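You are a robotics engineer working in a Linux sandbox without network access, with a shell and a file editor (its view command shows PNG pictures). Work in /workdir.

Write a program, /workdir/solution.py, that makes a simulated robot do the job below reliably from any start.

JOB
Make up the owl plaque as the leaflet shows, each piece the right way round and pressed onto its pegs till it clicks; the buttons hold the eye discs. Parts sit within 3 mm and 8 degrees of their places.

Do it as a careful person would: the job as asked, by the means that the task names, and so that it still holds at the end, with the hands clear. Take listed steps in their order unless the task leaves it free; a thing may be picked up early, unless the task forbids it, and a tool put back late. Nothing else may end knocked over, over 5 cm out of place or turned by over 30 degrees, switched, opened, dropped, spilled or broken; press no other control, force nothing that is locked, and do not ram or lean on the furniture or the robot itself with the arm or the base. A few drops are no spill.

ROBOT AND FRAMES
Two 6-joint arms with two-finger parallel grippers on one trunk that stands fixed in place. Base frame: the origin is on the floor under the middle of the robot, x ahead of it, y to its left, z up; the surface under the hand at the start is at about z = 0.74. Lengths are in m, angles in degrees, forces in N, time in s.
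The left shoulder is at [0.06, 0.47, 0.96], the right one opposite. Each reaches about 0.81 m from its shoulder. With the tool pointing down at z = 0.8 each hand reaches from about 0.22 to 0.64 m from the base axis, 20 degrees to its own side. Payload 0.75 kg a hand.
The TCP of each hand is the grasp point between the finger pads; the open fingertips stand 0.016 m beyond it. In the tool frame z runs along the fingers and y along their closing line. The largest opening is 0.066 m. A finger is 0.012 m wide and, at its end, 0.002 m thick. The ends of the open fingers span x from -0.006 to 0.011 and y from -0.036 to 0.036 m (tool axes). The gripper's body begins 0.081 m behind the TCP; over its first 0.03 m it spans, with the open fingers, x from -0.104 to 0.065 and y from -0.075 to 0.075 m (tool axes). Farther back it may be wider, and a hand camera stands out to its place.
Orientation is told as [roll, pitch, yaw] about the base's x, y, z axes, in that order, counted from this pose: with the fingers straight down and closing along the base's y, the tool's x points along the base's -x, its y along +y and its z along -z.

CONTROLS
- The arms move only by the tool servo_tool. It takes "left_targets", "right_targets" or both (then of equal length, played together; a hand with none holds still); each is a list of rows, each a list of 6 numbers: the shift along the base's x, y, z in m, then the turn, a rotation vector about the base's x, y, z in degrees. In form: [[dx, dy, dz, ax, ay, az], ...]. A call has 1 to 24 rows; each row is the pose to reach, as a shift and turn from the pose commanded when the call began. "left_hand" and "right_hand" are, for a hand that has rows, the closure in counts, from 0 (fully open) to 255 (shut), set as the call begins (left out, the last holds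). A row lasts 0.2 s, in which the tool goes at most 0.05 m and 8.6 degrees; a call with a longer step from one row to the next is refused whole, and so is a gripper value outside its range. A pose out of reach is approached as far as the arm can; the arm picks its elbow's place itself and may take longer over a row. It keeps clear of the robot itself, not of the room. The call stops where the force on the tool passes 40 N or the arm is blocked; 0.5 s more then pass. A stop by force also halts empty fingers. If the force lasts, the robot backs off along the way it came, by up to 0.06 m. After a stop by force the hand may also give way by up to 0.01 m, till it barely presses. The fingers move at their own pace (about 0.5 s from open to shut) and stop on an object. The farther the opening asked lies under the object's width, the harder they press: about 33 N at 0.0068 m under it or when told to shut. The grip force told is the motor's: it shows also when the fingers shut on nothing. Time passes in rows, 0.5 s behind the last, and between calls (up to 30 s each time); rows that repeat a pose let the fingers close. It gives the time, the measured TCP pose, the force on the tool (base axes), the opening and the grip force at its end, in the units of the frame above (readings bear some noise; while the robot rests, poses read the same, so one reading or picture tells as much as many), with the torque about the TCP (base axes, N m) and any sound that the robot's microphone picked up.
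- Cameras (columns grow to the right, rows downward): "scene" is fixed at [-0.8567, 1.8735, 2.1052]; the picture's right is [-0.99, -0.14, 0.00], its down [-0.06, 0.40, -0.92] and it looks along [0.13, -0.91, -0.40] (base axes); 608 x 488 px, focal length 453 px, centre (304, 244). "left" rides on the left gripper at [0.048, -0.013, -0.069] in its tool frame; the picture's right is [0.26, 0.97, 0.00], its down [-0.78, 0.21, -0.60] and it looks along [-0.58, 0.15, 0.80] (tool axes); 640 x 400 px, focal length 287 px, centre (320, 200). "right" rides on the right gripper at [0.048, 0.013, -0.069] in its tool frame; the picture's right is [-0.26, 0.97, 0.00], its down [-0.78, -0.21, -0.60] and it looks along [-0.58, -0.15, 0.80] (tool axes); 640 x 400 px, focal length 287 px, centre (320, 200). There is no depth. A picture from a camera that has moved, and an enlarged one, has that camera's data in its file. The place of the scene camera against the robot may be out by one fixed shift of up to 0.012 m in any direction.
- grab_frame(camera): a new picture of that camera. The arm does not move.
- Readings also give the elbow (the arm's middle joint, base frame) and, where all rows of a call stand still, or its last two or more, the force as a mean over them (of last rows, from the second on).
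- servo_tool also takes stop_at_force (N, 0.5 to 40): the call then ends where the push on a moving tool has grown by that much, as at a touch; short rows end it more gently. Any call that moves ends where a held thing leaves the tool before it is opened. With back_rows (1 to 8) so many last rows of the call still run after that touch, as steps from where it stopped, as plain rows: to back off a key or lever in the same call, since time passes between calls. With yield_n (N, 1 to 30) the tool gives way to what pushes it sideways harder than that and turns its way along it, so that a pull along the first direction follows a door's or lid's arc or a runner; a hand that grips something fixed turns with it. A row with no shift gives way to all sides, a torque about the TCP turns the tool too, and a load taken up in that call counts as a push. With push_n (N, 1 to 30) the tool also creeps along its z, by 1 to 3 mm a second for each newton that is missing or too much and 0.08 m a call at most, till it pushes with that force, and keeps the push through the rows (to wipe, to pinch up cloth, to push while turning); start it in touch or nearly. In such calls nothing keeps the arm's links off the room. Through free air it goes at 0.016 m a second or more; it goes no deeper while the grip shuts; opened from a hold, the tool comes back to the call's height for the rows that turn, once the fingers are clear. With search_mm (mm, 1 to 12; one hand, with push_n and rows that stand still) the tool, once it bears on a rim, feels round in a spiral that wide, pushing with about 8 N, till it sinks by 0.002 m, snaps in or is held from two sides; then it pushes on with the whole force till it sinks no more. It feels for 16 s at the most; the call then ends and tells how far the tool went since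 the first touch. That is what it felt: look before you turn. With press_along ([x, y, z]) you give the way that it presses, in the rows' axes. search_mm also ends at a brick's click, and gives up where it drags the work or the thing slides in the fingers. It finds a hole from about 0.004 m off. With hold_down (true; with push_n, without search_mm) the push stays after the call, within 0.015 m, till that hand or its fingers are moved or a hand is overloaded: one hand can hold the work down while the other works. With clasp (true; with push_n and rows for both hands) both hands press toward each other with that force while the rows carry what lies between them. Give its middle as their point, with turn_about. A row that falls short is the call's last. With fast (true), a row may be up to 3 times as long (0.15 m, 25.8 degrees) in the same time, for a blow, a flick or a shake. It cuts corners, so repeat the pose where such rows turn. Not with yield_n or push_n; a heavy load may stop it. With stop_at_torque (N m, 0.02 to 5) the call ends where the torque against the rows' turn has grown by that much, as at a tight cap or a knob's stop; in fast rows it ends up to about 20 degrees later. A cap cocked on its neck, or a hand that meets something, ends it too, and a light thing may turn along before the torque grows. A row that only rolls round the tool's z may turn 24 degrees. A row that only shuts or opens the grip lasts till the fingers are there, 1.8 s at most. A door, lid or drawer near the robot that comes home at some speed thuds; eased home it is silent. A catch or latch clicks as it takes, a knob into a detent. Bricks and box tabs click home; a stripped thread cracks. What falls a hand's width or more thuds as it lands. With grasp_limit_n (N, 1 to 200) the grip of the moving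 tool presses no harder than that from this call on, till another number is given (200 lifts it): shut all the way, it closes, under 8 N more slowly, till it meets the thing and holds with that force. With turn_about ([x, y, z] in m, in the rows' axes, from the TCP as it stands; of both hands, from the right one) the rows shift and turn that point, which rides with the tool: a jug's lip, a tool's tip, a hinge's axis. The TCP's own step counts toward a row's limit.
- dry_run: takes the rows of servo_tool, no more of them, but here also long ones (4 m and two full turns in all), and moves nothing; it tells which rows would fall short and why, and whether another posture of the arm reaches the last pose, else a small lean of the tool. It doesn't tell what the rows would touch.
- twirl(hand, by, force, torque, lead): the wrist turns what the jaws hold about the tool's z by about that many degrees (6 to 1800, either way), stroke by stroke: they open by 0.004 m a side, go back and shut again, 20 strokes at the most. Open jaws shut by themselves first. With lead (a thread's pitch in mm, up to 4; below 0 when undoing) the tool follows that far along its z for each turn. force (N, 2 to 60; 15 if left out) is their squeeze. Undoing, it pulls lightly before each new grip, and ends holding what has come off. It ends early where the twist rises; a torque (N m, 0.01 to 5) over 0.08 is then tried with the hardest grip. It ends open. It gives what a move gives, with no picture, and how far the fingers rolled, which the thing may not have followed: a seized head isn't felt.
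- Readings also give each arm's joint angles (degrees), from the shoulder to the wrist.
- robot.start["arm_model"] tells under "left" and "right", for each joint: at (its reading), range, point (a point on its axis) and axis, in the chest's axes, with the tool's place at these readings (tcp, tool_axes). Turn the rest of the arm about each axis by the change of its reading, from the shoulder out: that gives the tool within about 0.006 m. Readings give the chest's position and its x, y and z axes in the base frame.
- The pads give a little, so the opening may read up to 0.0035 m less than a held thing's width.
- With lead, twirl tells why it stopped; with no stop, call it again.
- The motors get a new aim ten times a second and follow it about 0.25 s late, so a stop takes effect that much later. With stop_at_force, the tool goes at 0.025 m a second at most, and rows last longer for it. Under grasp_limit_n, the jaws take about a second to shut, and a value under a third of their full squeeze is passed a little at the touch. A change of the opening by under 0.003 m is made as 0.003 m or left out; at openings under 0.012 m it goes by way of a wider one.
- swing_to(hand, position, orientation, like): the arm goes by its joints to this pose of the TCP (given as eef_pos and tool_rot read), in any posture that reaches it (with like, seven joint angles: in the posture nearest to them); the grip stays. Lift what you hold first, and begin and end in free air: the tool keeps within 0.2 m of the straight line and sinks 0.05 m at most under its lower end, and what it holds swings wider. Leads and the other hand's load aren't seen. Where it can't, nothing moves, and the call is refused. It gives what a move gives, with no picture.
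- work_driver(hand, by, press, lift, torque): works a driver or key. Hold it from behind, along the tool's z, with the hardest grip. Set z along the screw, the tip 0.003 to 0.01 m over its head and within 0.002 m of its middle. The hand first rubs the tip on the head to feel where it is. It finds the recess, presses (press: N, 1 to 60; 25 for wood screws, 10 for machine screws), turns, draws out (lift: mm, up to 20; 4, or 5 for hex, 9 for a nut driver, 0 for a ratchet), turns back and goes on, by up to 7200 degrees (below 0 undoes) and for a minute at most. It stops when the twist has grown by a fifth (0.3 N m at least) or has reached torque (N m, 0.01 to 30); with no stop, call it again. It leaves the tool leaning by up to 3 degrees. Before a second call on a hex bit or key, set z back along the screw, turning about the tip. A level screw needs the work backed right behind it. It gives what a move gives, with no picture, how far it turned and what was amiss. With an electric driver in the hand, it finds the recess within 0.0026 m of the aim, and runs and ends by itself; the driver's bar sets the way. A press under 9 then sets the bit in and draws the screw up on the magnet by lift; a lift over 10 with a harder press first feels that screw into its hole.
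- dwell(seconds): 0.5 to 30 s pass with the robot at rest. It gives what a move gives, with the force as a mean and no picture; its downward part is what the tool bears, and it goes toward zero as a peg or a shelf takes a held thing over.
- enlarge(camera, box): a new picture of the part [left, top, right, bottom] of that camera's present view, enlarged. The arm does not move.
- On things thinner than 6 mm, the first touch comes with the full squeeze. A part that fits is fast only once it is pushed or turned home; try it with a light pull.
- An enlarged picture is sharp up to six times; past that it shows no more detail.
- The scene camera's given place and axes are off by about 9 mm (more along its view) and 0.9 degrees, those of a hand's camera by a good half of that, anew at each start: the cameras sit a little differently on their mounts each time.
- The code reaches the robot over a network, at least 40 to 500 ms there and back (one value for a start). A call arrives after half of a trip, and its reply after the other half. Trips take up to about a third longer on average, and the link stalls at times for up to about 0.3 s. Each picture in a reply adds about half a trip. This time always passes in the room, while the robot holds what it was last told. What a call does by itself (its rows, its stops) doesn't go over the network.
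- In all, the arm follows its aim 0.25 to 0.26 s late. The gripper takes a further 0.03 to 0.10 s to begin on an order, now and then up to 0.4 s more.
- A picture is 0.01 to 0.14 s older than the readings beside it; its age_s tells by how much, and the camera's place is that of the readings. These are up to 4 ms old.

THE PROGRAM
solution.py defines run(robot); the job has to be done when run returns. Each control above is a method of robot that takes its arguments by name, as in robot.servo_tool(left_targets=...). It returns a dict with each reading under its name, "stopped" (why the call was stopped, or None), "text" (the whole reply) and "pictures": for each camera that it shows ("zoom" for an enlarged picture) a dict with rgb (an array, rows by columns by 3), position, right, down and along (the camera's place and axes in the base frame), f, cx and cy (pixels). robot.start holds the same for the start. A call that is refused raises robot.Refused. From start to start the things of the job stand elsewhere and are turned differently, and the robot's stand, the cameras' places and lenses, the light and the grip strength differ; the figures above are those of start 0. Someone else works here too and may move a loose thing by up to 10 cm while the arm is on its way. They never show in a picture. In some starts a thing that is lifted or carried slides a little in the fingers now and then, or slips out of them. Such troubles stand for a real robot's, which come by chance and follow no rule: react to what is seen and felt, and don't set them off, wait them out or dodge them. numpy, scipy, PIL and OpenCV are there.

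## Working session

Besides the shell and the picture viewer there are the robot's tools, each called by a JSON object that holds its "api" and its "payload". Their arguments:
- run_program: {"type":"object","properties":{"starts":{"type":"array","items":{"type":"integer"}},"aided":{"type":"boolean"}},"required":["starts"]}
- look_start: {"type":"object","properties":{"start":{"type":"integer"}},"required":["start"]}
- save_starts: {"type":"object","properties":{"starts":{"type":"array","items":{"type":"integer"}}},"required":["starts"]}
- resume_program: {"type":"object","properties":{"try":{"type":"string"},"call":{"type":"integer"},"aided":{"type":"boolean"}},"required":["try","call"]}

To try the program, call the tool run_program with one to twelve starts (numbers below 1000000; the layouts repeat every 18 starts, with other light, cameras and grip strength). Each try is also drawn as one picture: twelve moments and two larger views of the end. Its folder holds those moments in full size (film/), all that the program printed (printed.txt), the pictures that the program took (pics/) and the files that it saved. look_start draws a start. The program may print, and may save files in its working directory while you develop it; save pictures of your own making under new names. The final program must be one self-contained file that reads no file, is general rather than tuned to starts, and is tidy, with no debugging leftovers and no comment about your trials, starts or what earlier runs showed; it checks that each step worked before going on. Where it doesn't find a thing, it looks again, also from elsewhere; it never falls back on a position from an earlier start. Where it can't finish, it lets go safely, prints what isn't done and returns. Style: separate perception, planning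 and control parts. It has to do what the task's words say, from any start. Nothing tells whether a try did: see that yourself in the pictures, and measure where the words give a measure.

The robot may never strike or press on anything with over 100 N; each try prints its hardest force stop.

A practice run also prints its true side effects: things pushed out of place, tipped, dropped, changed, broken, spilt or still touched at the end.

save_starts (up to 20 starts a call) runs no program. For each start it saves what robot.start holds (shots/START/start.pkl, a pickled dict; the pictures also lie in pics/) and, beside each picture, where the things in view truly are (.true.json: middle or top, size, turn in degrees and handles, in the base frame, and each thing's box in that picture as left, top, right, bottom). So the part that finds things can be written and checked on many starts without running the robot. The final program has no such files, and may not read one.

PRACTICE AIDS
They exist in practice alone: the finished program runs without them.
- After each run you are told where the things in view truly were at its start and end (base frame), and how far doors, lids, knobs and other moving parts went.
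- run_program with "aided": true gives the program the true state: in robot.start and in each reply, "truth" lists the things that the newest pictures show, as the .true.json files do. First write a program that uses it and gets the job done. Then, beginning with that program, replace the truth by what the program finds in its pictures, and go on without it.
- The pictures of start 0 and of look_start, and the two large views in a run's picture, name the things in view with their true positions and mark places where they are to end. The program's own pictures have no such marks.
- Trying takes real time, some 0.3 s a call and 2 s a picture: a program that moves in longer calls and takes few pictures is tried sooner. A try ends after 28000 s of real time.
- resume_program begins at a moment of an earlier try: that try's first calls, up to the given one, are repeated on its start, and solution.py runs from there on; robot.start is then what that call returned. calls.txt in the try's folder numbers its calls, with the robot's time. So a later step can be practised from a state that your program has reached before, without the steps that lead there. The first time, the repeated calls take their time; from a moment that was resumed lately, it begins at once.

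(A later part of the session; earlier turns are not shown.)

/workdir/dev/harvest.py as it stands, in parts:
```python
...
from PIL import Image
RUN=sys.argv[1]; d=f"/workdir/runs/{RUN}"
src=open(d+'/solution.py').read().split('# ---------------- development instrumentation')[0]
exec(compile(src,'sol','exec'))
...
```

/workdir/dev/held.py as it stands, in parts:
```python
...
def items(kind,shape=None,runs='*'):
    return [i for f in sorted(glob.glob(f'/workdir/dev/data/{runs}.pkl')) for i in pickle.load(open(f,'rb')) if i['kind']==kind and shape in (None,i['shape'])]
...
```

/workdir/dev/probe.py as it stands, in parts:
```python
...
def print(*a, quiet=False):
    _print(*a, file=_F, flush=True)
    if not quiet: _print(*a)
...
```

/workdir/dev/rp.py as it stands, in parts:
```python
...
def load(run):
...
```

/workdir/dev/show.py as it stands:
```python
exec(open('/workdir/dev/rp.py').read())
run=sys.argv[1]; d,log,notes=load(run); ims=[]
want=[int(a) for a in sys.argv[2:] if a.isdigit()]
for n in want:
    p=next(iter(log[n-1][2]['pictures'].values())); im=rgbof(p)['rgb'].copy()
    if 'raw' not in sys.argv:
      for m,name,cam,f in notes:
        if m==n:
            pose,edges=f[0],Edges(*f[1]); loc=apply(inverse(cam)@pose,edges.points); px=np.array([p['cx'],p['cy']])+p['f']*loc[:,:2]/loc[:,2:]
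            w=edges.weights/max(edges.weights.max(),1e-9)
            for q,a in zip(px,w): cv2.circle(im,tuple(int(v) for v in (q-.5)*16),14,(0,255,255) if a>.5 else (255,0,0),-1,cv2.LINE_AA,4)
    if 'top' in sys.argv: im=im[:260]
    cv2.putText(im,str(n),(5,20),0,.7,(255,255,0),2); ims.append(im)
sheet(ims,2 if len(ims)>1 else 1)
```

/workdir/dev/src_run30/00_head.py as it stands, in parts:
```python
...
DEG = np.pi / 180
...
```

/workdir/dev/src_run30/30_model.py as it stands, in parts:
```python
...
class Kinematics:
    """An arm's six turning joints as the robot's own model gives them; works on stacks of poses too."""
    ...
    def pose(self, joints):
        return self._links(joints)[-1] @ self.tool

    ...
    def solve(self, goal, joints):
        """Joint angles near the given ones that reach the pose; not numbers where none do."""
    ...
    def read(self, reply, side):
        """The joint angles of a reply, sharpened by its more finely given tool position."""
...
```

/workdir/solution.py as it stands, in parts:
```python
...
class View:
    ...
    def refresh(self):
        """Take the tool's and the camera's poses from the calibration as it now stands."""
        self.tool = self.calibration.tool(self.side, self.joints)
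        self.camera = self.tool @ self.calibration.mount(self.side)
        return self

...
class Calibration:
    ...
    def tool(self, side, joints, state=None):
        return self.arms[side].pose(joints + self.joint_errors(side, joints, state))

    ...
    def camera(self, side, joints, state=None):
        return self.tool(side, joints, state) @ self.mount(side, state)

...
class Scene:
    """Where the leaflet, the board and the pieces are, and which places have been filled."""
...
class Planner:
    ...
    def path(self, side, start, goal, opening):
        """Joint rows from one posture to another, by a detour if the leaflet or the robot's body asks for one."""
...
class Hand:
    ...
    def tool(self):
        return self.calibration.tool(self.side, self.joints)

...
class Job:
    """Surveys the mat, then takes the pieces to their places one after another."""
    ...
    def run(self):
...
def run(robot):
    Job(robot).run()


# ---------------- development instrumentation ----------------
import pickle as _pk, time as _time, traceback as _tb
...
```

```bash
cd /workdir; cat runs/031_start13/log.txt | cut -c1-220 | grep -vE "board True" | head -150; ls runs/031_start13/pics | wc -l; cat dev/rp.py; cat dev/held.py | head -60
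```

```text
[4] board False (0.0000 0.0000 0.7400 yaw 0.0 tilt 0.0)  tipz 240.9
[6] board False (0.0000 0.0000 0.7400 yaw 0.0 tilt 0.0)  tipz 224.9
[29] stock [('beak', '(0.3005 0.1567 0.7400 yaw 53.8 tilt 0.0)'), ('eye button', '(0.2589 -0.2820 0.7400 yaw -0.0 tilt 0.0)'), ('eye disc', '(0.3788 -0.3641 0.7400 yaw -0.0 tilt 0.0)'), ('eye disc', '(0.4424 0.0436 0.740
[29] MOVE wing left 32.0 2.6291396648428726 True
[33] grip 0.0412 -> 0.041 0.0
[34] piece wing (0.4198 0.1332 0.7400 yaw -34.0 tilt 0.0) seen 1.00 agr 0.98 tipz 57.7
[36] piece wing (0.4220 0.1322 0.7400 yaw -34.0 tilt 0.0) seen 1.00 agr 0.97 tipz 17.4
[39] piece wing (0.4236 0.1314 0.7400 yaw -34.0 tilt 0.0) seen 1.00 agr 0.97 tipz 6.5
[40] grip 0.0192 -> 0.0262 33.1
[51] sink to 5.7 off [-1.11  1.05 -5.71  0.32  0.13 -0.32] F [-3.   1.6  8.4]
[52] grip 0.0247 -> 0.0266 11.4
[54] grip 0.036 -> 0.0357 0.1
[56] TURNED wing (0.4400 0.2000 0.7400 yaw -120.0 tilt 0.0)
[61] board False (0.3930 -0.1105 0.7400 yaw -159.0 tilt 0.0)  tipz 85.7
[66] board False (0.3926 -0.1101 0.7400 yaw -158.9 tilt 0.0)  tipz 64.1
wing 66 [{'name': 'owl wing', 'centre': [0.44, 0.206, 0.745], 'size': [0.028, 0.084, 0.011], 'yaw': -30.0, 'tilt': 180, 'foot_top_z': [0.74, 0.751]}, {'name': 'owl wing', 'centre': [0.469, -0.325, 0.745], 'size': [0.028,
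[66] MOVE eye button right 32.0 2.5600391748757096 True
[69] grip 0.04 -> 0.0399 0.0
[70] piece eye button (0.2598 -0.2817 0.7400 yaw 39.6 tilt 0.0) seen 1.00 agr 0.99 tipz 49.8
[75] piece eye button (0.2599 -0.2817 0.7400 yaw 40.6 tilt 0.0) seen 1.00 agr 0.95 tipz 18.9
[79] piece eye button (0.2600 -0.2816 0.7400 yaw 40.6 tilt 0.0) seen 1.00 agr 0.96 tipz 4.3
[80] grip 0.018 -> 0.0247 32.7
  [83] servo_tool stopped=None ["right hand out of reach, approached as far as the arm can: row 9 (row 9: the arm can't take that pose from this posture; short by 0.004 m and 2.0 degrees)"]
trouble the right arm was stopped: out of reach
[87] held True [-0.69 -0.19  0.3  -0.17  0.37 -0.  ] 
[91] sink to 0.4 off [-0.99  0.44 -0.44 -0.09  0.14  0.24] F [-4.8 -4.2  4.8]
[92] grip 0.0337 -> 0.0338 0.0
[93] MOVE eye button right 32.0 2.5600941393640633 True
[95] grip 0.04 -> 0.0395 0.0
[96] piece eye button (0.3207 -0.2498 0.7400 yaw 46.3 tilt 0.0) seen 1.00 agr 0.98 tipz 53.0
[98] piece eye button (0.3209 -0.2499 0.7400 yaw 46.8 tilt 0.0) seen 1.00 agr 0.99 tipz 19.0
[101] piece eye button (0.3209 -0.2498 0.7400 yaw 48.0 tilt 0.0) seen 1.00 agr 0.94 tipz 4.5
[102] grip 0.018 -> 0.0247 32.2
  [105] servo_tool stopped=None ["right hand out of reach, approached as far as the arm can: row 10 (row 10: the arm can't take that pose from this posture; short by 0.019 m and 7.0 degrees)"]
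trouble the right arm was stopped: out of reach
[109] held True [ 0.06 -0.17  0.19 -0.02  0.16  0.  ] 
[113] sink to 1.2 off [ 1.19 -0.19 -1.15 -0.19 -0.14 -0.11] F [-3.3 -1.8  5.7]
[114] grip 0.0337 -> 0.0338 0.2
[115] MOVE eye button right 32.0 2.5600950456274942 True
[117] grip 0.04 -> 0.0399 0.1
[118] piece eye button (0.3184 -0.2497 0.7400 yaw 49.8 tilt 0.0) seen 1.00 agr 1.00 tipz 54.5
[121] piece eye button (0.3185 -0.2497 0.7400 yaw 49.8 tilt 0.0) seen 1.00 agr 0.96 tipz 18.3
[124] piece eye button (0.3186 -0.2498 0.7400 yaw 47.2 tilt 0.0) seen 1.00 agr 0.94 tipz 3.8
[125] grip 0.018 -> 0.0247 32.3
  [128] servo_tool stopped=None ["right hand out of reach, approached as far as the arm can: row 10 (row 10: the arm can't take that pose from this posture; short by 0.021 m and 7.0 degrees)"]
trouble the right arm was stopped: out of reach
[132] held True [ 0.85 -0.09  0.13  0.01  0.2   0.  ] 
[136] sink to 1.0 off [ 0.6   0.75 -1.05  0.15 -0.35 -0.11] F [-1.2 -0.2  5.7]
[137] grip 0.0337 -> 0.0338 0.0
[138] MOVE eye button right 32.0 2.5601013661004117 True
[140] grip 0.04 -> 0.0399 0.1
[141] piece eye button (0.3188 -0.2503 0.7400 yaw 47.0 tilt 0.0) seen 1.00 agr 1.00 tipz 52.4
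[143] piece eye button (0.3188 -0.2504 0.7400 yaw 47.1 tilt 0.0) seen 1.00 agr 0.98 tipz 20.2
[146] piece eye button (0.3188 -0.2505 0.7400 yaw 46.5 tilt 0.0) seen 1.00 agr 0.98 tipz 3.7
[147] grip 0.018 -> 0.0247 32.6
  [150] servo_tool stopped=None ["right hand out of reach, approached as far as the arm can: row 10 (row 10: the arm can't take that pose from this posture; short by 0.019 m and 7.0 degrees)"]
trouble the right arm was stopped: out of reach
[154] held True [-1.05 -0.24  0.18 -0.02  0.15  0.  ] 
[154] board False (0.3927 -0.1098 0.7400 yaw -159.0 tilt 0.0)  tipz 48.4
[158] sink to 1.3 off [-0.37 -0.22 -1.29 -0.21 -0.17 -0.27] F [0.  1.  3.2]
[159] grip 0.0337 -> 0.0338 0.1
[160] MOVE beak left 32.0 2.5650318653659436 True
[163] grip 0.0332 -> 0.0327 0.0
[164] piece beak (0.3026 0.1565 0.7400 yaw 53.2 tilt 0.0) seen 1.00 agr 0.98 tipz 45.7
[167] piece beak (0.3027 0.1562 0.7400 yaw 53.2 tilt 0.0) seen 1.00 agr 0.98 tipz 19.1
[172] piece beak (0.3029 0.1560 0.7400 yaw 53.5 tilt 0.0) seen 1.00 agr 0.99 tipz 4.5
[173] grip 0.0112 -> 0.0182 25.1
  [176] servo_tool stopped=None ["left hand out of reach, approached as far as the arm can: row 12 (row 12: the arm can't take that pose from this posture; short by 0.015 m and 7.0 degrees)"]
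trouble the left arm was stopped: out of reach
[180] held True [ 0.22  0.3  -0.01 -0.04  0.01 -0.18] 
[180] board False (0.3933 -0.1104 0.7400 yaw -159.1 tilt 0.0)  tipz 46.7
[184] sink to 1.9 off [-0.    0.43 -1.9  -0.1   0.07  0.13] F [-5.9  6.2  3.8]
[185] grip 0.0272 -> 0.0274 0.1
[186] MOVE beak left 32.0 2.5606870381326545 True
[188] grip 0.0332 -> 0.0334 0.0
[189] piece beak (0.3204 0.1699 0.7400 yaw 90.1 tilt 0.0) seen 1.00 agr 0.97 tipz 53.9
[191] piece beak (0.3205 0.1696 0.7400 yaw 90.0 tilt 0.0) seen 1.00 agr 0.98 tipz 21.0
[194] piece beak (0.3204 0.1697 0.7400 yaw 90.2 tilt 0.0) seen 1.00 agr 0.97 tipz 6.0
[195] grip 0.0112 -> 0.0182 33.7
  [198] servo_tool stopped=None ["left hand out of reach, approached as far as the arm can: row 10 (row 10: the arm can't take that pose from this posture; short by 0.007 m and 5.0 degrees)"]
trouble the left arm was stopped: out of reach
[202] held True [-0.19  0.14 -0.04 -0.13 -0.04 -0.48] 
[202] board False (0.3935 -0.1106 0.7400 yaw -159.1 tilt 0.0)  tipz 50.7
[206] sink to 1.1 off [ 0.44 -0.16 -1.12 -0.21 -0.11  0.07] F [-3.4  4.5  8.2]
[207] grip 0.0272 -> 0.027 0.1
[208] MOVE beak left 32.0 2.5606750432847423 True
[210] grip 0.0332 -> 0.0331 0.1
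[211] piece beak (0.3201 0.1705 0.7400 yaw 90.7 tilt 0.0) seen 1.00 agr 0.92 tipz 53.0
[213] piece beak (0.3200 0.1704 0.7400 yaw 90.4 tilt 0.0) seen 1.00 agr 0.98 tipz 19.2
[215] piece beak (0.3200 0.1705 0.7400 yaw 90.6 tilt 0.0) seen 1.00 agr 0.99 tipz 4.3
[216] grip 0.0112 -> 0.0182 24.2
  [219] servo_tool stopped=None ["left hand out of reach, approached as far as the arm can: row 10 (row 10: the arm can't take that pose from this posture; short by 0.009 m and 6.0 degrees)"]
trouble the left arm was stopped: out of reach
[223] held True [-0.37  0.09 -0.04 -0.05 -0.02 -0.16] 
[223] board False (0.3936 -0.1106 0.7400 yaw -159.1 tilt 0.0)  tipz 47.2
[227] sink to 1.5 off [ 0.93  0.11 -1.46 -0.14 -0.4  -0.1 ] F [-6.4  6.5  7.1]
[228] grip 0.0272 -> 0.0274 0.0
[229] MOVE beak left 32.0 2.5606522306578525 True
[231] grip 0.0332 -> 0.0334 0.1
[232] piece beak (0.3195 0.1700 0.7400 yaw 90.1 tilt 0.0) seen 1.00 agr 0.98 tipz 52.9
[234] piece beak (0.3195 0.1697 0.7400 yaw 90.2 tilt 0.0) seen 1.00 agr 0.99 tipz 19.7
[236] piece beak (0.3194 0.1700 0.7400 yaw 90.3 tilt 0.0) seen 1.00 agr 0.98 tipz 5.1
[237] grip 0.0112 -> 0.0182 33.1
  [240] servo_tool stopped=None ["left hand out of reach, approached as far as the arm can: row 10 (row 10: the arm can't take that pose from this posture; short by 0.008 m and 6.0 degrees)"]
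trouble the left arm was stopped: out of reach
[244] held True [ 0.    0.29 -0.03 -0.06 -0.01 -0.21] 
[244] board False (0.3936 -0.1106 0.7400 yaw -159.2 tilt 0.0)  tipz 48.1
[248] sink to 1.8 off [-0.34 -0.06 -1.81 -0.15  0.28  0.08] F [-1.6  0.9  2.4]
[249] grip 0.0272 -> 0.027 0.1
[250] MOVE perch right 32.0 2.562469653017941 True
[253] grip 0.03 -> 0.0296 0.2
[254] piece perch (0.3067 -0.4112 0.7400 yaw 73.1 tilt 0.0) seen 1.00 agr 0.76 tipz 48.3
[256] piece perch (0.3067 -0.4112 0.7400 yaw 73.1 tilt 0.0) seen 0.94 agr 0.76 tipz 17.7
[258] piece perch (0.3065 -0.4111 0.7400 yaw 73.1 tilt 0.0) seen 0.90 agr 0.82 tipz 3.7
[259] grip 0.008 -> 0.0152 25.8
[269] sink to 7.3 off [-1.76 -0.15 -7.31 -0.22  0.56  0.46] F [-0.5 -1.   9. ]
[270] grip 0.0137 -> 0.0156 8.2
[272] grip 0.0246 -> 0.0243 0.1
[274] TURNED perch (0.3500 -0.3100 0.7400 yaw -150.0 tilt 0.0)
[279] board False (0.3934 -0.1107 0.7400 yaw -158.9 tilt 0.0)  tipz 83.0
perch 284 [{'name': 'owl perch', 'centre': [0.338, -0.312, 0.745], 'size': [0.13, 0.016, 0.011], 'yaw': -150.0, 'tilt': 180, 'foot_top_z': [0.74, 0.751]}]
[284] MOVE belly left 32.0 2.5750991222560633 True
[287] grip 0.061 -> 0.0612 0.2
[288] piece belly (0.2726 0.0727 0.7400 yaw 28.9 tilt 0.0) seen 1.00 agr 0.71 tipz 44.4
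[292] piece belly (0.2726 0.0725 0.7400 yaw 29.0 tilt 0.0) seen 1.00 agr 0.91 tipz 19.5
[294] piece belly (0.2724 0.0728 0.7400 yaw 29.0 tilt 0.0) seen 1.00 agr 0.87 tipz 6.5
[295] grip 0.039 -> 0.0391 0.1
trouble the fingers missed the belly
[296] grip 0.0461 -> 0.046 0.1
[298] MOVE eye disc right 32.0 2.5600002739091767 True
[301] grip 0.0596 -> 0.0597 0.0
[302] piece eye disc (0.3799 -0.3644 0.7400 yaw 21.7 tilt 0.0) seen 1.00 agr 1.00 tipz 45.5
[304] piece eye disc (0.3800 -0.3645 0.7400 yaw 20.6 tilt 0.0) seen 1.00 agr 0.97 tipz 17.7
[306] piece eye disc (0.3802 -0.3644 0.7400 yaw 20.4 tilt 0.0) seen 1.00 agr 0.99 tipz 4.3
[307] grip 0.0376 -> 0.0445 32.7
[316] sink to 9.4 off [-1.56 -1.46 -9.37 -0.12  0.37 -0.08] F [-6.7 -5.   9.4]
[317] grip 0.043 -> 0.0448 8.5
[319] grip 0.0535 -> 0.0536 0.1
[321] TURNED eye disc (0.4400 -0.2500 0.7400 yaw 150.0 tilt 0.0)
eye disc 331 []
140
exec(open('/workdir/dev/dv.py').read())
def load(run):
    d=glob.glob(f'/workdir/runs/0{run}' + ('' if 'start' in str(run) else '_*'))[0]; log,notes=pickle.load(open(d+'/log.pkl','rb'))
    files=sorted(f for f in glob.glob(d+'/pics/*.png') if not os.path.basename(f).startswith('000_'))
    k=0; out=[]
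    for name,args,rep,pics in log:
        rep=dict(rep); rep['pictures']={}
        for c,p in pics.items():
            rep['pictures'][c]=dict(p,file=files[k]); k+=1
        out.append((name,args,rep))
    return d,out,notes
def rgbof(p): return dict(p,rgb=np.array(Image.open(p['file']).convert('RGB')))
class Replay:
    Refused=RuntimeError
    def __init__(s,run,start=None):
        s.d,s.log,s.notes=load(run); s.n=0
        s.start=pickle.load(open(s.d+'/start.pkl','rb')) if os.path.exists(s.d+'/start.pkl') else pickle.load(open(f'/workdir/shots/{s.d.split("start")[-1]}/start.pkl','rb'))
    def __getattr__(s,name):
        def call(**k):
            n,a,r=s.log[s.n]; assert n==name,(s.n,n,name); s.n+=1
            return dict(r,pictures={c:rgbof(p) for c,p in r['pictures'].items()})
        return call
exec(open('/workdir/dev/dv.py').read())
SH={s.name:s for s in PIECES}
def items(kind,shape=None,runs='*'):
    return [i for f in sorted(glob.glob(f'/workdir/dev/data/{runs}.pkl')) for i in pickle.load(open(f,'rb')) if i['kind']==kind and shape in (None,i['shape'])]
class Frozen(View):
    def __init__(s,it):
        s.side,s.tool,s.camera,s.focal,s.centre,s.mat=(it[k] for k in ('side','tool','camera','focal','centre','mat'))
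        s.raw=np.array(Image.open(it['file']).convert('RGB'))
        s.image=(cv2.GaussianBlur(np.float32(s.raw),(0,0),0.6)+8)/s.mat
        s.hidden=np.unpackbits(it['hidden']).reshape(400,640)
    def refresh(s): return s
def crop(view,fits,centre,half=60,k=3,gain=1.0):
    im=np.clip((view.raw/255.)**.6*255*gain,0,255).astype(np.uint8)
    im[cv2.morphologyEx(view.hidden,cv2.MORPH_GRADIENT,np.ones((2,2)))>0]=(0,0,255)
    c=np.int32(view.project(centre[None])[0]); c=np.clip(c,half,[640-half,400-half]); o=c-half
    im=cv2.resize(im[o[1]:o[1]+2*half,o[0]:o[0]+2*half],None,fx=k,fy=k,interpolation=cv2.INTER_CUBIC)
    for f in fits:
        if len(f.edges.points)==0: continue
        w=f.edges.weights/max(f.edges.weights.max(),1e-9)
        for p,a in zip(view.project(apply(f.pose,f.edges.points))-o,w):
            cv2.circle(im,tuple(int(v) for v in (p*k-.5)*16),20,(0,255,255) if a>.5 else (255,0,0),-1,cv2.LINE_AA,4)
    return im
U=np.array([MM]*3+[DEG]*3)
```

```bash
cd /workdir; cat dev/dv.py; python dev/show.py 31_start13 59 66 279 284 294 326 raw; ls runs/031_start13; cat runs/031_start13/printed.txt | tail -20
```

```text
import glob, pickle, json, time, sys, os
for _f in sorted(glob.glob('/workdir/dev/src/*.py')): exec(compile(open(_f).read(),_f,'exec'))
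from PIL import Image
np.set_printoptions(precision=2,suppress=True,linewidth=190)
def campose(p):
    T=np.eye(4); T[:3,:3]=Rotation.from_matrix(np.array([p['right'],p['down'],p['along']]).T).as_matrix(); T[:3,3]=p['position']; return T
def toolpose(o,h):
    T=np.eye(4); T[:3,:3]=Rotation.from_euler('xyz',o[h+'_tool_rot'],degrees=True).as_matrix()@np.diag([-1.,1,-1]); T[:3,3]=o[h+'_eef_pos']; return T
def sheet(ims,cols,path='/tmp/v/a.png',scale=1):
    h=max(i.shape[0] for i in ims); w=max(i.shape[1] for i in ims); rows=-(-len(ims)//cols)
    S=np.zeros((rows*h,cols*w,3),np.uint8)
    for j,a in enumerate(ims): S[(j//cols)*h:(j//cols)*h+a.shape[0],(j%cols)*w:(j%cols)*w+a.shape[1]]=a
    if scale!=1: S=cv2.resize(S,None,fx=scale,fy=scale,interpolation=cv2.INTER_AREA if scale<1 else cv2.INTER_CUBIC)
    Image.fromarray(S).save(path)
def draw(view,fits,k=1,mask=True):
    im=np.clip(view.image*view.mat-8,0,255); im=(255*(im/255)**.8).astype(np.uint8)
    if mask: im[cv2.morphologyEx(view.hidden,cv2.MORPH_GRADIENT,np.ones((2,2)))>0]=(0,0,255)
    im=cv2.resize(im,None,fx=k,fy=k,interpolation=cv2.INTER_CUBIC)
    for f in fits:
        if len(f.edges.points)==0: continue
        w=f.edges.weights/max(f.edges.weights.max(),1e-9)
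        for p,a in zip(view.project(apply(f.pose,f.edges.points)),w):
            cv2.circle(im,tuple(int(v) for v in (p*k-.5)*16),16,(0,255,255) if a>.5 else (255,0,0),-1,cv2.LINE_AA,4)
    return im
calls.txt
film
film.png
log.pkl
log.txt
pics
printed.txt
solution.py
start.pkl
wing 66 [{'name': 'owl wing', 'centre': [0.44, 0.206, 0.745], 'size': [0.028, 0.084, 0.011], 'yaw': -30.0, 'tilt': 180, 'foot_top_z': [0.74, 0.751]}, {'name': 'owl wing', 'centre': [0.469, -0.325, 0.745], 'size': [0.028, 0.084, 0.011], 'yaw': 8.0, 'tilt': 0, 'foot_top_z': [0.74, 0.751]}, {'name': 'pink mailer right lid wing', 'centre': [0.396, 0.565, 0.741], 'handles': [[0.408, 0.542, 0.741]], 'moves': 'turns', 'axis': [-1.0, 0.0, 0.0], 'pivot': [0.393, 0.588, 0.741], 'now': 0.0, 'shut_open': [90.0, 0.0]}]
trouble the right arm was stopped: out of reach
trouble the right arm was stopped: out of reach
trouble the right arm was stopped: out of reach
trouble the right arm was stopped: out of reach
trouble the left arm was stopped: out of reach
trouble the left arm was stopped: out of reach
trouble the left arm was stopped: out of reach
trouble the left arm was stopped: out of reach
perch 284 [{'name': 'owl perch', 'centre': [0.338, -0.312, 0.745], 'size': [0.13, 0.016, 0.011], 'yaw': -150.0, 'tilt': 180, 'foot_top_z': [0.74, 0.751]}]
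trouble the fingers missed the belly
eye disc 331 []Traceback (most recent call last):
  File "/workdir/dev/show.py", line 5, in <module>
    p=next(iter(log[n-1][2]['pictures'].values())); im=rgbof(p)['rgb'].copy()
StopIteration
```

View /tmp/v/a.png

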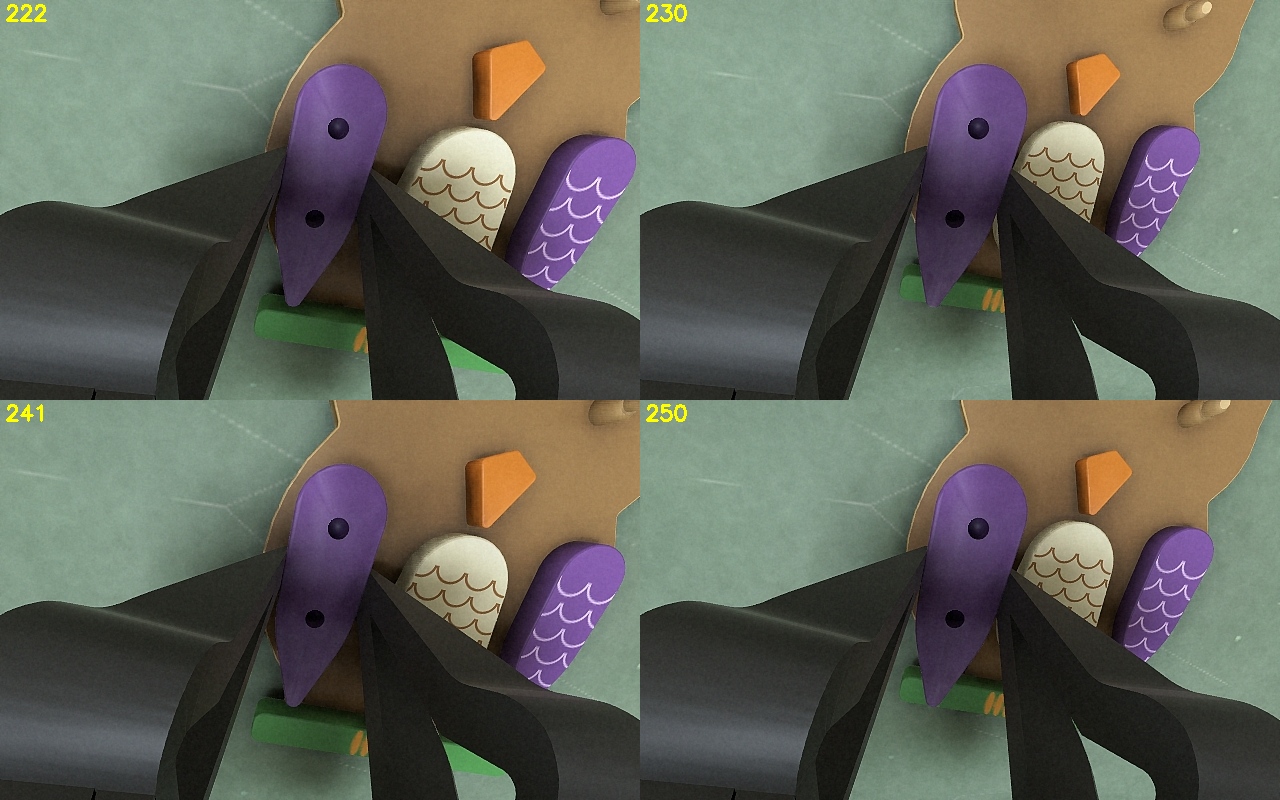

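```bash
cd /workdir; grep -n grab runs/031_start13/calls.txt | awk '{printf "%s ", $1}' | cut -c1-1500; echo; sed -n 55,68p runs/031_start13/calls.txt | cut -c1-150; python dev/show.py 31_start13 58 66 276 284 294 331 raw
```

```text
4:4 6:6 8:8 11:11 13:13 15:15 17:17 20:20 23:23 25:25 29:29 34:34 36:36 39:39 58:58 61:61 64:64 66:66 70:70 75:75 79:79 87:87 96:96 98:98 101:101 109:109 118:118 121:121 124:124 132:132 141:141 143:143 146:146 154:154 164:164 167:167 172:172 180:180 189:189 191:191 194:194 202:202 211:211 213:213 215:215 223:223 232:232 234:234 236:236 244:244 254:254 256:256 258:258 276:276 279:279 282:282 284:284 288:288 292:292 294:294 302:302 304:304 306:306 323:323 326:326 329:329 331:331 

55 124.5 s servo_tool
56 125.6 s servo_tool
57 129.3 s servo_tool
58 129.5 s grab_frame
59 134.0 s servo_tool
60 135.1 s servo_tool
61 135.3 s grab_frame
62 139.8 s servo_tool
63 143.3 s servo_tool
64 143.5 s grab_frame
65 147.6 s servo_tool
66 147.8 s grab_frame
67 152.2 s servo_tool
68 155.2 s servo_tool
```

View /tmp/v/a.png

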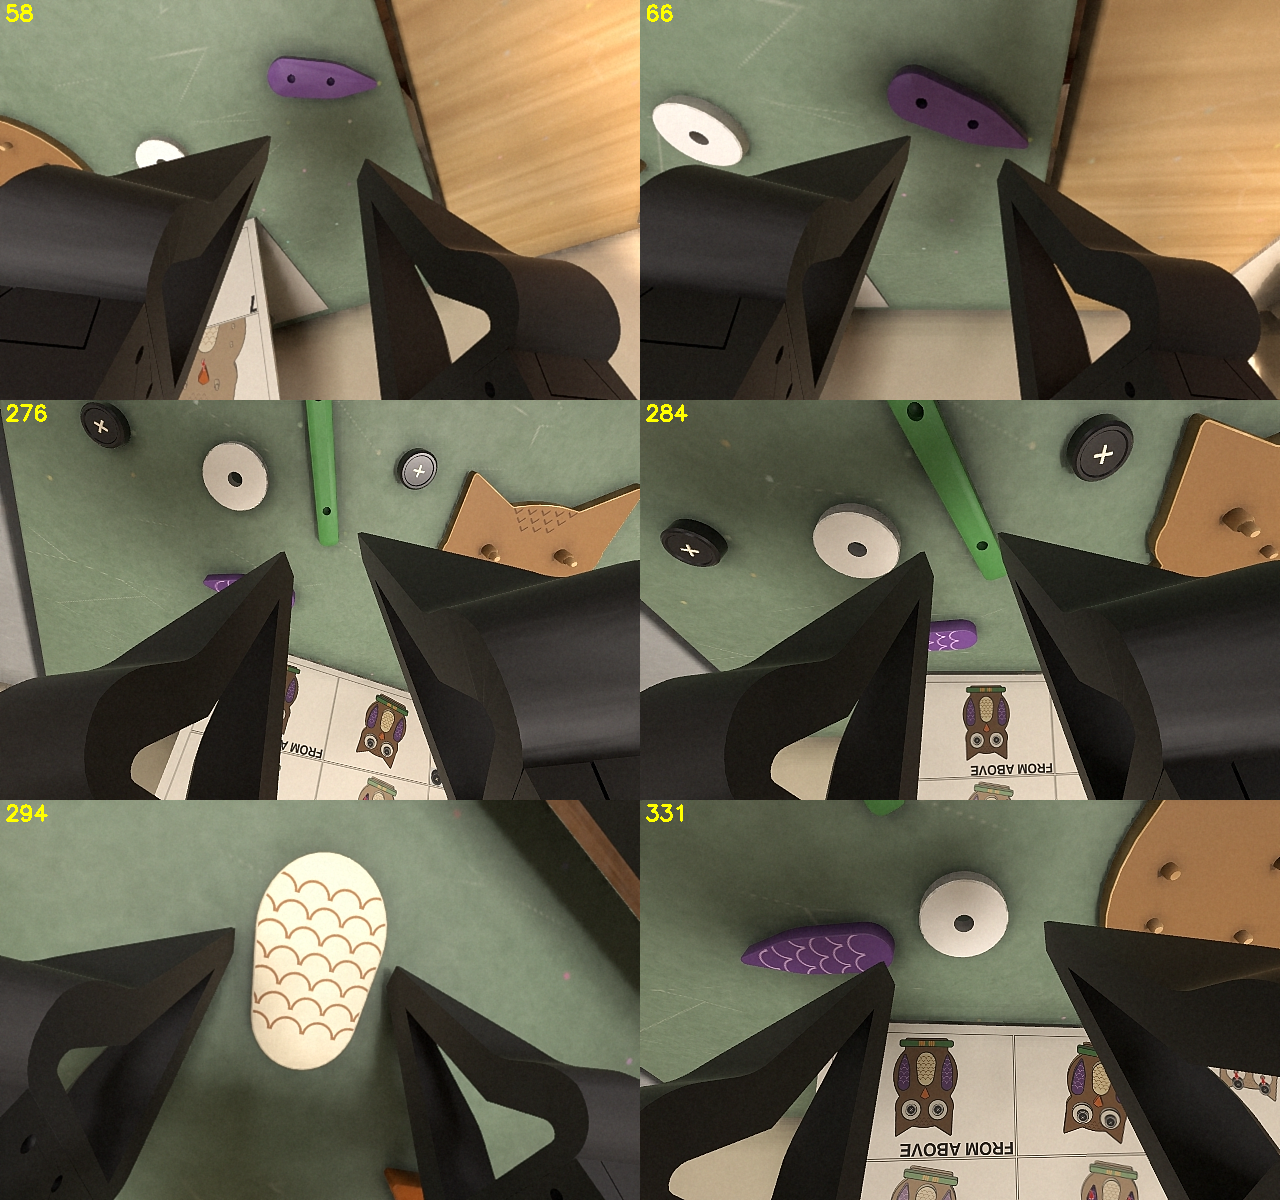

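```bash
cd /workdir; ls runs/031_start13/film; sed -n 292,299p runs/031_start13/calls.txt; cat > /tmp/t1.py <<'E'
exec(open('/workdir/dev/rp.py').read())
d,log,notes=load('31_start13')
for n in range(280,332):
    r=log[n-1][2]
    t=[(x['name'],x['centre'],x['yaw'],x.get('tilt')) for x in r.get('truth',[]) if 'belly' in x['name'] or 'disc' in x['name']]
    if t and log[n-1][0]=='grab_frame': print(n,t)
for n in range(292,298):
    r=log[n-1][2]; print(n,r['left_eef_pos'],r['left_tool_rot'],r['left_contact_force'],r['left_gripper_width'],r['left_gripper_force'],r.get('heard'))
E
python /tmp/t1.py
```

```text
00_0s.png
01_27s.png
02_57s.png
03_98s.png
04_123s.png
05_157s.png
06_200s.png
07_248s.png
08_309s.png
09_364s.png
10_453s.png
11_548s.png
292 480.6 s grab_frame
293 481.7 s servo_tool
294 481.9 s grab_frame
295 483.8 s servo_tool
296 485.9 s servo_tool
297 487.4 s servo_tool
298 488.4 s swing_to
299 493.5 s servo_tool
282 [('eye disc', [0.442, 0.044, 0.745], -113.0, 0), ('eye disc', [0.377, -0.364, 0.745], 154.0, 0), ('owl belly', [0.27, 0.075, 0.745], -61.0, 0)]
284 [('eye disc', [0.442, 0.044, 0.745], -113.0, 0), ('eye disc', [0.377, -0.364, 0.745], 154.0, 0), ('owl belly', [0.27, 0.075, 0.745], -61.0, 0)]
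288 [('eye disc', [0.442, 0.044, 0.745], -113.0, 0), ('eye disc', [0.377, -0.364, 0.745], 154.0, 0), ('owl belly', [0.27, 0.075, 0.745], -61.0, 0)]
292 [('eye disc', [0.442, 0.044, 0.745], -113.0, 0), ('eye disc', [0.377, -0.364, 0.745], 154.0, 0), ('owl belly', [0.27, 0.075, 0.745], -61.0, 0)]
294 [('eye disc', [0.442, 0.044, 0.745], -113.0, 0), ('eye disc', [0.377, -0.364, 0.745], 154.0, 0), ('owl belly', [0.27, 0.075, 0.745], -61.0, 0)]
302 [('eye disc', [0.442, 0.044, 0.745], -113.0, 0), ('eye disc', [0.377, -0.364, 0.745], 154.0, 0), ('owl belly', [0.201, 0.031, 0.745], -62.0, 0)]
304 [('eye disc', [0.442, 0.044, 0.745], -113.0, 0), ('eye disc', [0.377, -0.364, 0.745], 154.0, 0), ('owl belly', [0.201, 0.031, 0.745], -62.0, 0)]
306 [('eye disc', [0.442, 0.044, 0.745], -113.0, 0), ('eye disc', [0.377, -0.364, 0.745], 154.0, 0), ('owl belly', [0.201, 0.031, 0.745], -62.0, 0)]Traceback (most recent call last):
  File "/tmp/t1.py", line 8, in <module>
    r=log[n-1][2]; print(n,r['left_eef_pos'],r['left_tool_rot'],r['left_contact_force'],r['left_gripper_width'],r['left_gripper_force'],r.get('heard'))
                           ~^^^^^^^^^^^^^^^^
KeyError: 'left_eef_pos'
```

```bash
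cd /workdir; cat > /tmp/t1.py <<'E'
exec(open('/workdir/dev/rp.py').read())
d,log,notes=load('31_start13')
st=pickle.load(open(d+'/start.pkl','rb'))
for n,side in ((83,'right'),(176,'left'),(47,'left')):
    arm=Kinematics(st,side); print(arm.limits.T/DEG)
    q=np.array(log[n-2][2][side+'_joint angles'])[arm.JOINTS]*DEG; T=arm.pose(q)
    for row in log[n-1][1][side+'_targets']:
        G=T.copy(); G[:3,3]+=row[:3]; G[:3,:3]=Rotation.from_rotvec(np.array(row[3:])*DEG).as_matrix()@T[:3,:3]
        q=arm.solve(G,q); print(n,q/DEG,G[:3,3])
    print(log[n-1][2][side+'_joint angles'])
E
python /tmp/t1.py
```

```text
[[-175. -104.    2. -175. -105. -175.]
 [ 175.   70.  178.  175.  126.  175.]]
83 [ 41.13  22.29 114.61   4.11  69.41   2.07] [ 0.27 -0.27  0.82]
83 [ 40.88  18.73 118.01   5.17  62.55   1.69] [ 0.27 -0.27  0.82]
83 [ 40.62  15.51 121.45   6.07  55.29   1.45] [ 0.28 -0.26  0.82]
83 [ 40.36  12.66 124.97   6.78  47.58   1.36] [ 0.28 -0.26  0.82]
83 [ 40.09  10.23 128.63   7.22  39.32   1.7 ] [ 0.29 -0.25  0.82]
83 [ 39.83   8.28 132.42   6.92  30.44   2.19] [ 0.3  -0.25  0.82]
83 [ 39.57   6.93 136.34   6.09  20.86   3.46] [ 0.31 -0.25  0.82]
83 [ 39.31   6.31 140.36   2.03  10.51   7.94] [ 0.32 -0.26  0.82]
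83 [ 39.05   8.19 144.36  66.27  -1.82 -55.8 ] [ 0.32 -0.26  0.81]
83 [ 38.8    9.72 148.37  18.69 -13.55  -7.7 ] [ 0.33 -0.27  0.8 ]
83 [ 38.57  12.8  152.18  15.74 -27.26  -3.92] [ 0.34 -0.28  0.8 ]
83 [ 38.57  12.8  152.18  15.74 -27.26  -3.92] [ 0.34 -0.28  0.8 ]
[38.7, 6.6, 0.0, 142.5, -11.8, 3.6, 21.9]
[[-175. -104.    2. -175. -105. -175.]
 [ 175.   70.  178.  175.  126.  175.]]
176 [ 60.36  35.4   91.43 -20.03  75.07 -29.57] [0.31 0.16 0.81]
176 [ 59.08  32.52  95.06 -19.82  68.69 -26.89] [0.32 0.16 0.82]
176 [ 57.8   29.8   98.71 -19.48  62.12 -24.22] [0.33 0.16 0.82]
176 [ 56.51  27.26 102.4  -19.    55.35 -21.58] [0.33 0.16 0.82]
176 [ 55.21  24.93 106.15 -18.37  48.33 -19.  ] [0.33 0.16 0.82]
176 [ 53.91  22.82 109.97 -17.57  41.03 -16.54] [0.34 0.16 0.82]
176 [ 52.6   20.99 113.85 -16.54  33.41 -14.27] [0.34 0.16 0.81]
176 [ 51.29  19.47 117.79 -15.06  25.46 -12.43] [0.34 0.16 0.81]
176 [ 49.96  18.33 121.76 -12.51  17.12 -11.68] [0.34 0.16 0.81]
176 [ 48.62  17.64 125.75  -5.25   8.43 -15.91] [0.34 0.16 0.81]
176 [ 47.29  17.48 129.74 -60.05  -1.96  42.04] [0.34 0.16 0.81]
176 [ 45.91  19.56 133.52 -26.39 -11.06  11.48] [0.33 0.16 0.8 ]
176 [ 44.53  20.78 137.26 -21.93 -21.39   9.89] [0.33 0.17 0.79]
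176 [ 44.53  20.78 137.26 -21.93 -21.39   9.89] [0.33 0.17 0.79]
[48.5, 16.7, 0.0, 128.8, 5.9, 2.3, -23.2]
[[-175. -104.    2. -175. -105. -175.]
 [ 175.   70.  178.  175.  126.  175.]]
47 [  24.     43.17   90.66   50.98   64.96 -128.09] [0.41 0.16 0.79]
[24.0, 43.2, 0.0, 90.7, 50.9, 65.0, -128.0]
```

```bash
cd /workdir; cat > dev/harvest2.py <<'E'
# replays a logged run with the code it ran with and freezes the views given to see_piece
import sys, glob, pickle, os, copy, numpy as np
from PIL import Image
RUN=sys.argv[1]; d=f"/workdir/runs/{RUN}"
src=open(d+'/solution.py').read().split('# ---------------- development instrumentation')[0]
exec(compile(src,'sol','exec'))
log=pickle.load(open(d+'/log.pkl','rb'))[0]
files=iter(sorted(f for f in glob.glob(d+'/pics/*.png') if not os.path.basename(f).startswith('000_')))
class Enough(Exception): pass
class R:
    Refused=RuntimeError; start=pickle.load(open(d+'/start.pkl','rb')); n=0; file=None
    def __getattr__(s,name):
        def call(**k):
            if s.n>900: raise Enough
            n,a,r,pics=log[s.n]; assert n==name,(s.n,n,name); s.n+=1
            out={}
            for c,p in pics.items():
                s.file=next(files); out[c]=dict(p,rgb=np.array(Image.open(s.file).convert('RGB')))
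            return dict(r,pictures=out)
        return call
r=R(); items=[]
def freeze(v):
    v.refresh(); return dict(file=r.file,n=r.n,run=RUN,side=v.side,tool=v.tool.copy(),camera=v.camera.copy(),focal=v.focal,centre=v.centre,mat=v.mat,hidden=np.packbits(v.hidden))
old=Scene.see_piece
def see_piece(s,v,piece):
    new=old(s,v,piece)
    if new is not None: items.append(dict(freeze(v),kind='piece',shape=piece.shape.name,pose=new.pose.copy()))
    return new
Scene.see_piece=see_piece
try: Job(r).run()
except Exception as e: print('ended',repr(e))
pickle.dump(items,open(f'/workdir/dev/data/p{RUN}.pkl','wb')); print(RUN,len(items),r.n,len(log))
E
ls runs | tail -22; (ls runs | grep -E '^0(29|30)_' | OMP_NUM_THREADS=1 OPENBLAS_NUM_THREADS=1 timeout 560 xargs -P2 -n1 python dev/harvest2.py 2>&1 | grep -vE "Trying|made up")
```

```text
028_start2
028_start4
029_start0
029_start1
029_start10
029_start11
029_start14
029_start15
029_start2
029_start5
029_start6
029_start7
029_start8
029_start9
030_start12
030_start13
030_start15
030_start16
030_start17
030_start3
030_start4
031_start13
029_start0 33 659 659
029_start1 45 507 507
029_start10 33 503 503
029_start11 33 595 595
Giving up: too many tries have failed.
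Not done: perch, belly, beak, wing, wing, eye disc, eye disc, eye button, eye button.
029_start15 3 166 166
029_start14 39 536 536
029_start2 36 618 618
029_start5 31 609 609
029_start6 37 678 678
029_start7 42 515 515
029_start8 27 449 449
029_start9 27 482 482
030_start12 37 607 607
030_start13 34 427 427
030_start15 33 502 502
030_start16 27 584 584
ended AssertionError((100, 'grab_frame', 'servo_tool'))
030_start3 4 100 2527
030_start17 33 628 628
030_start4 37 838 838
```

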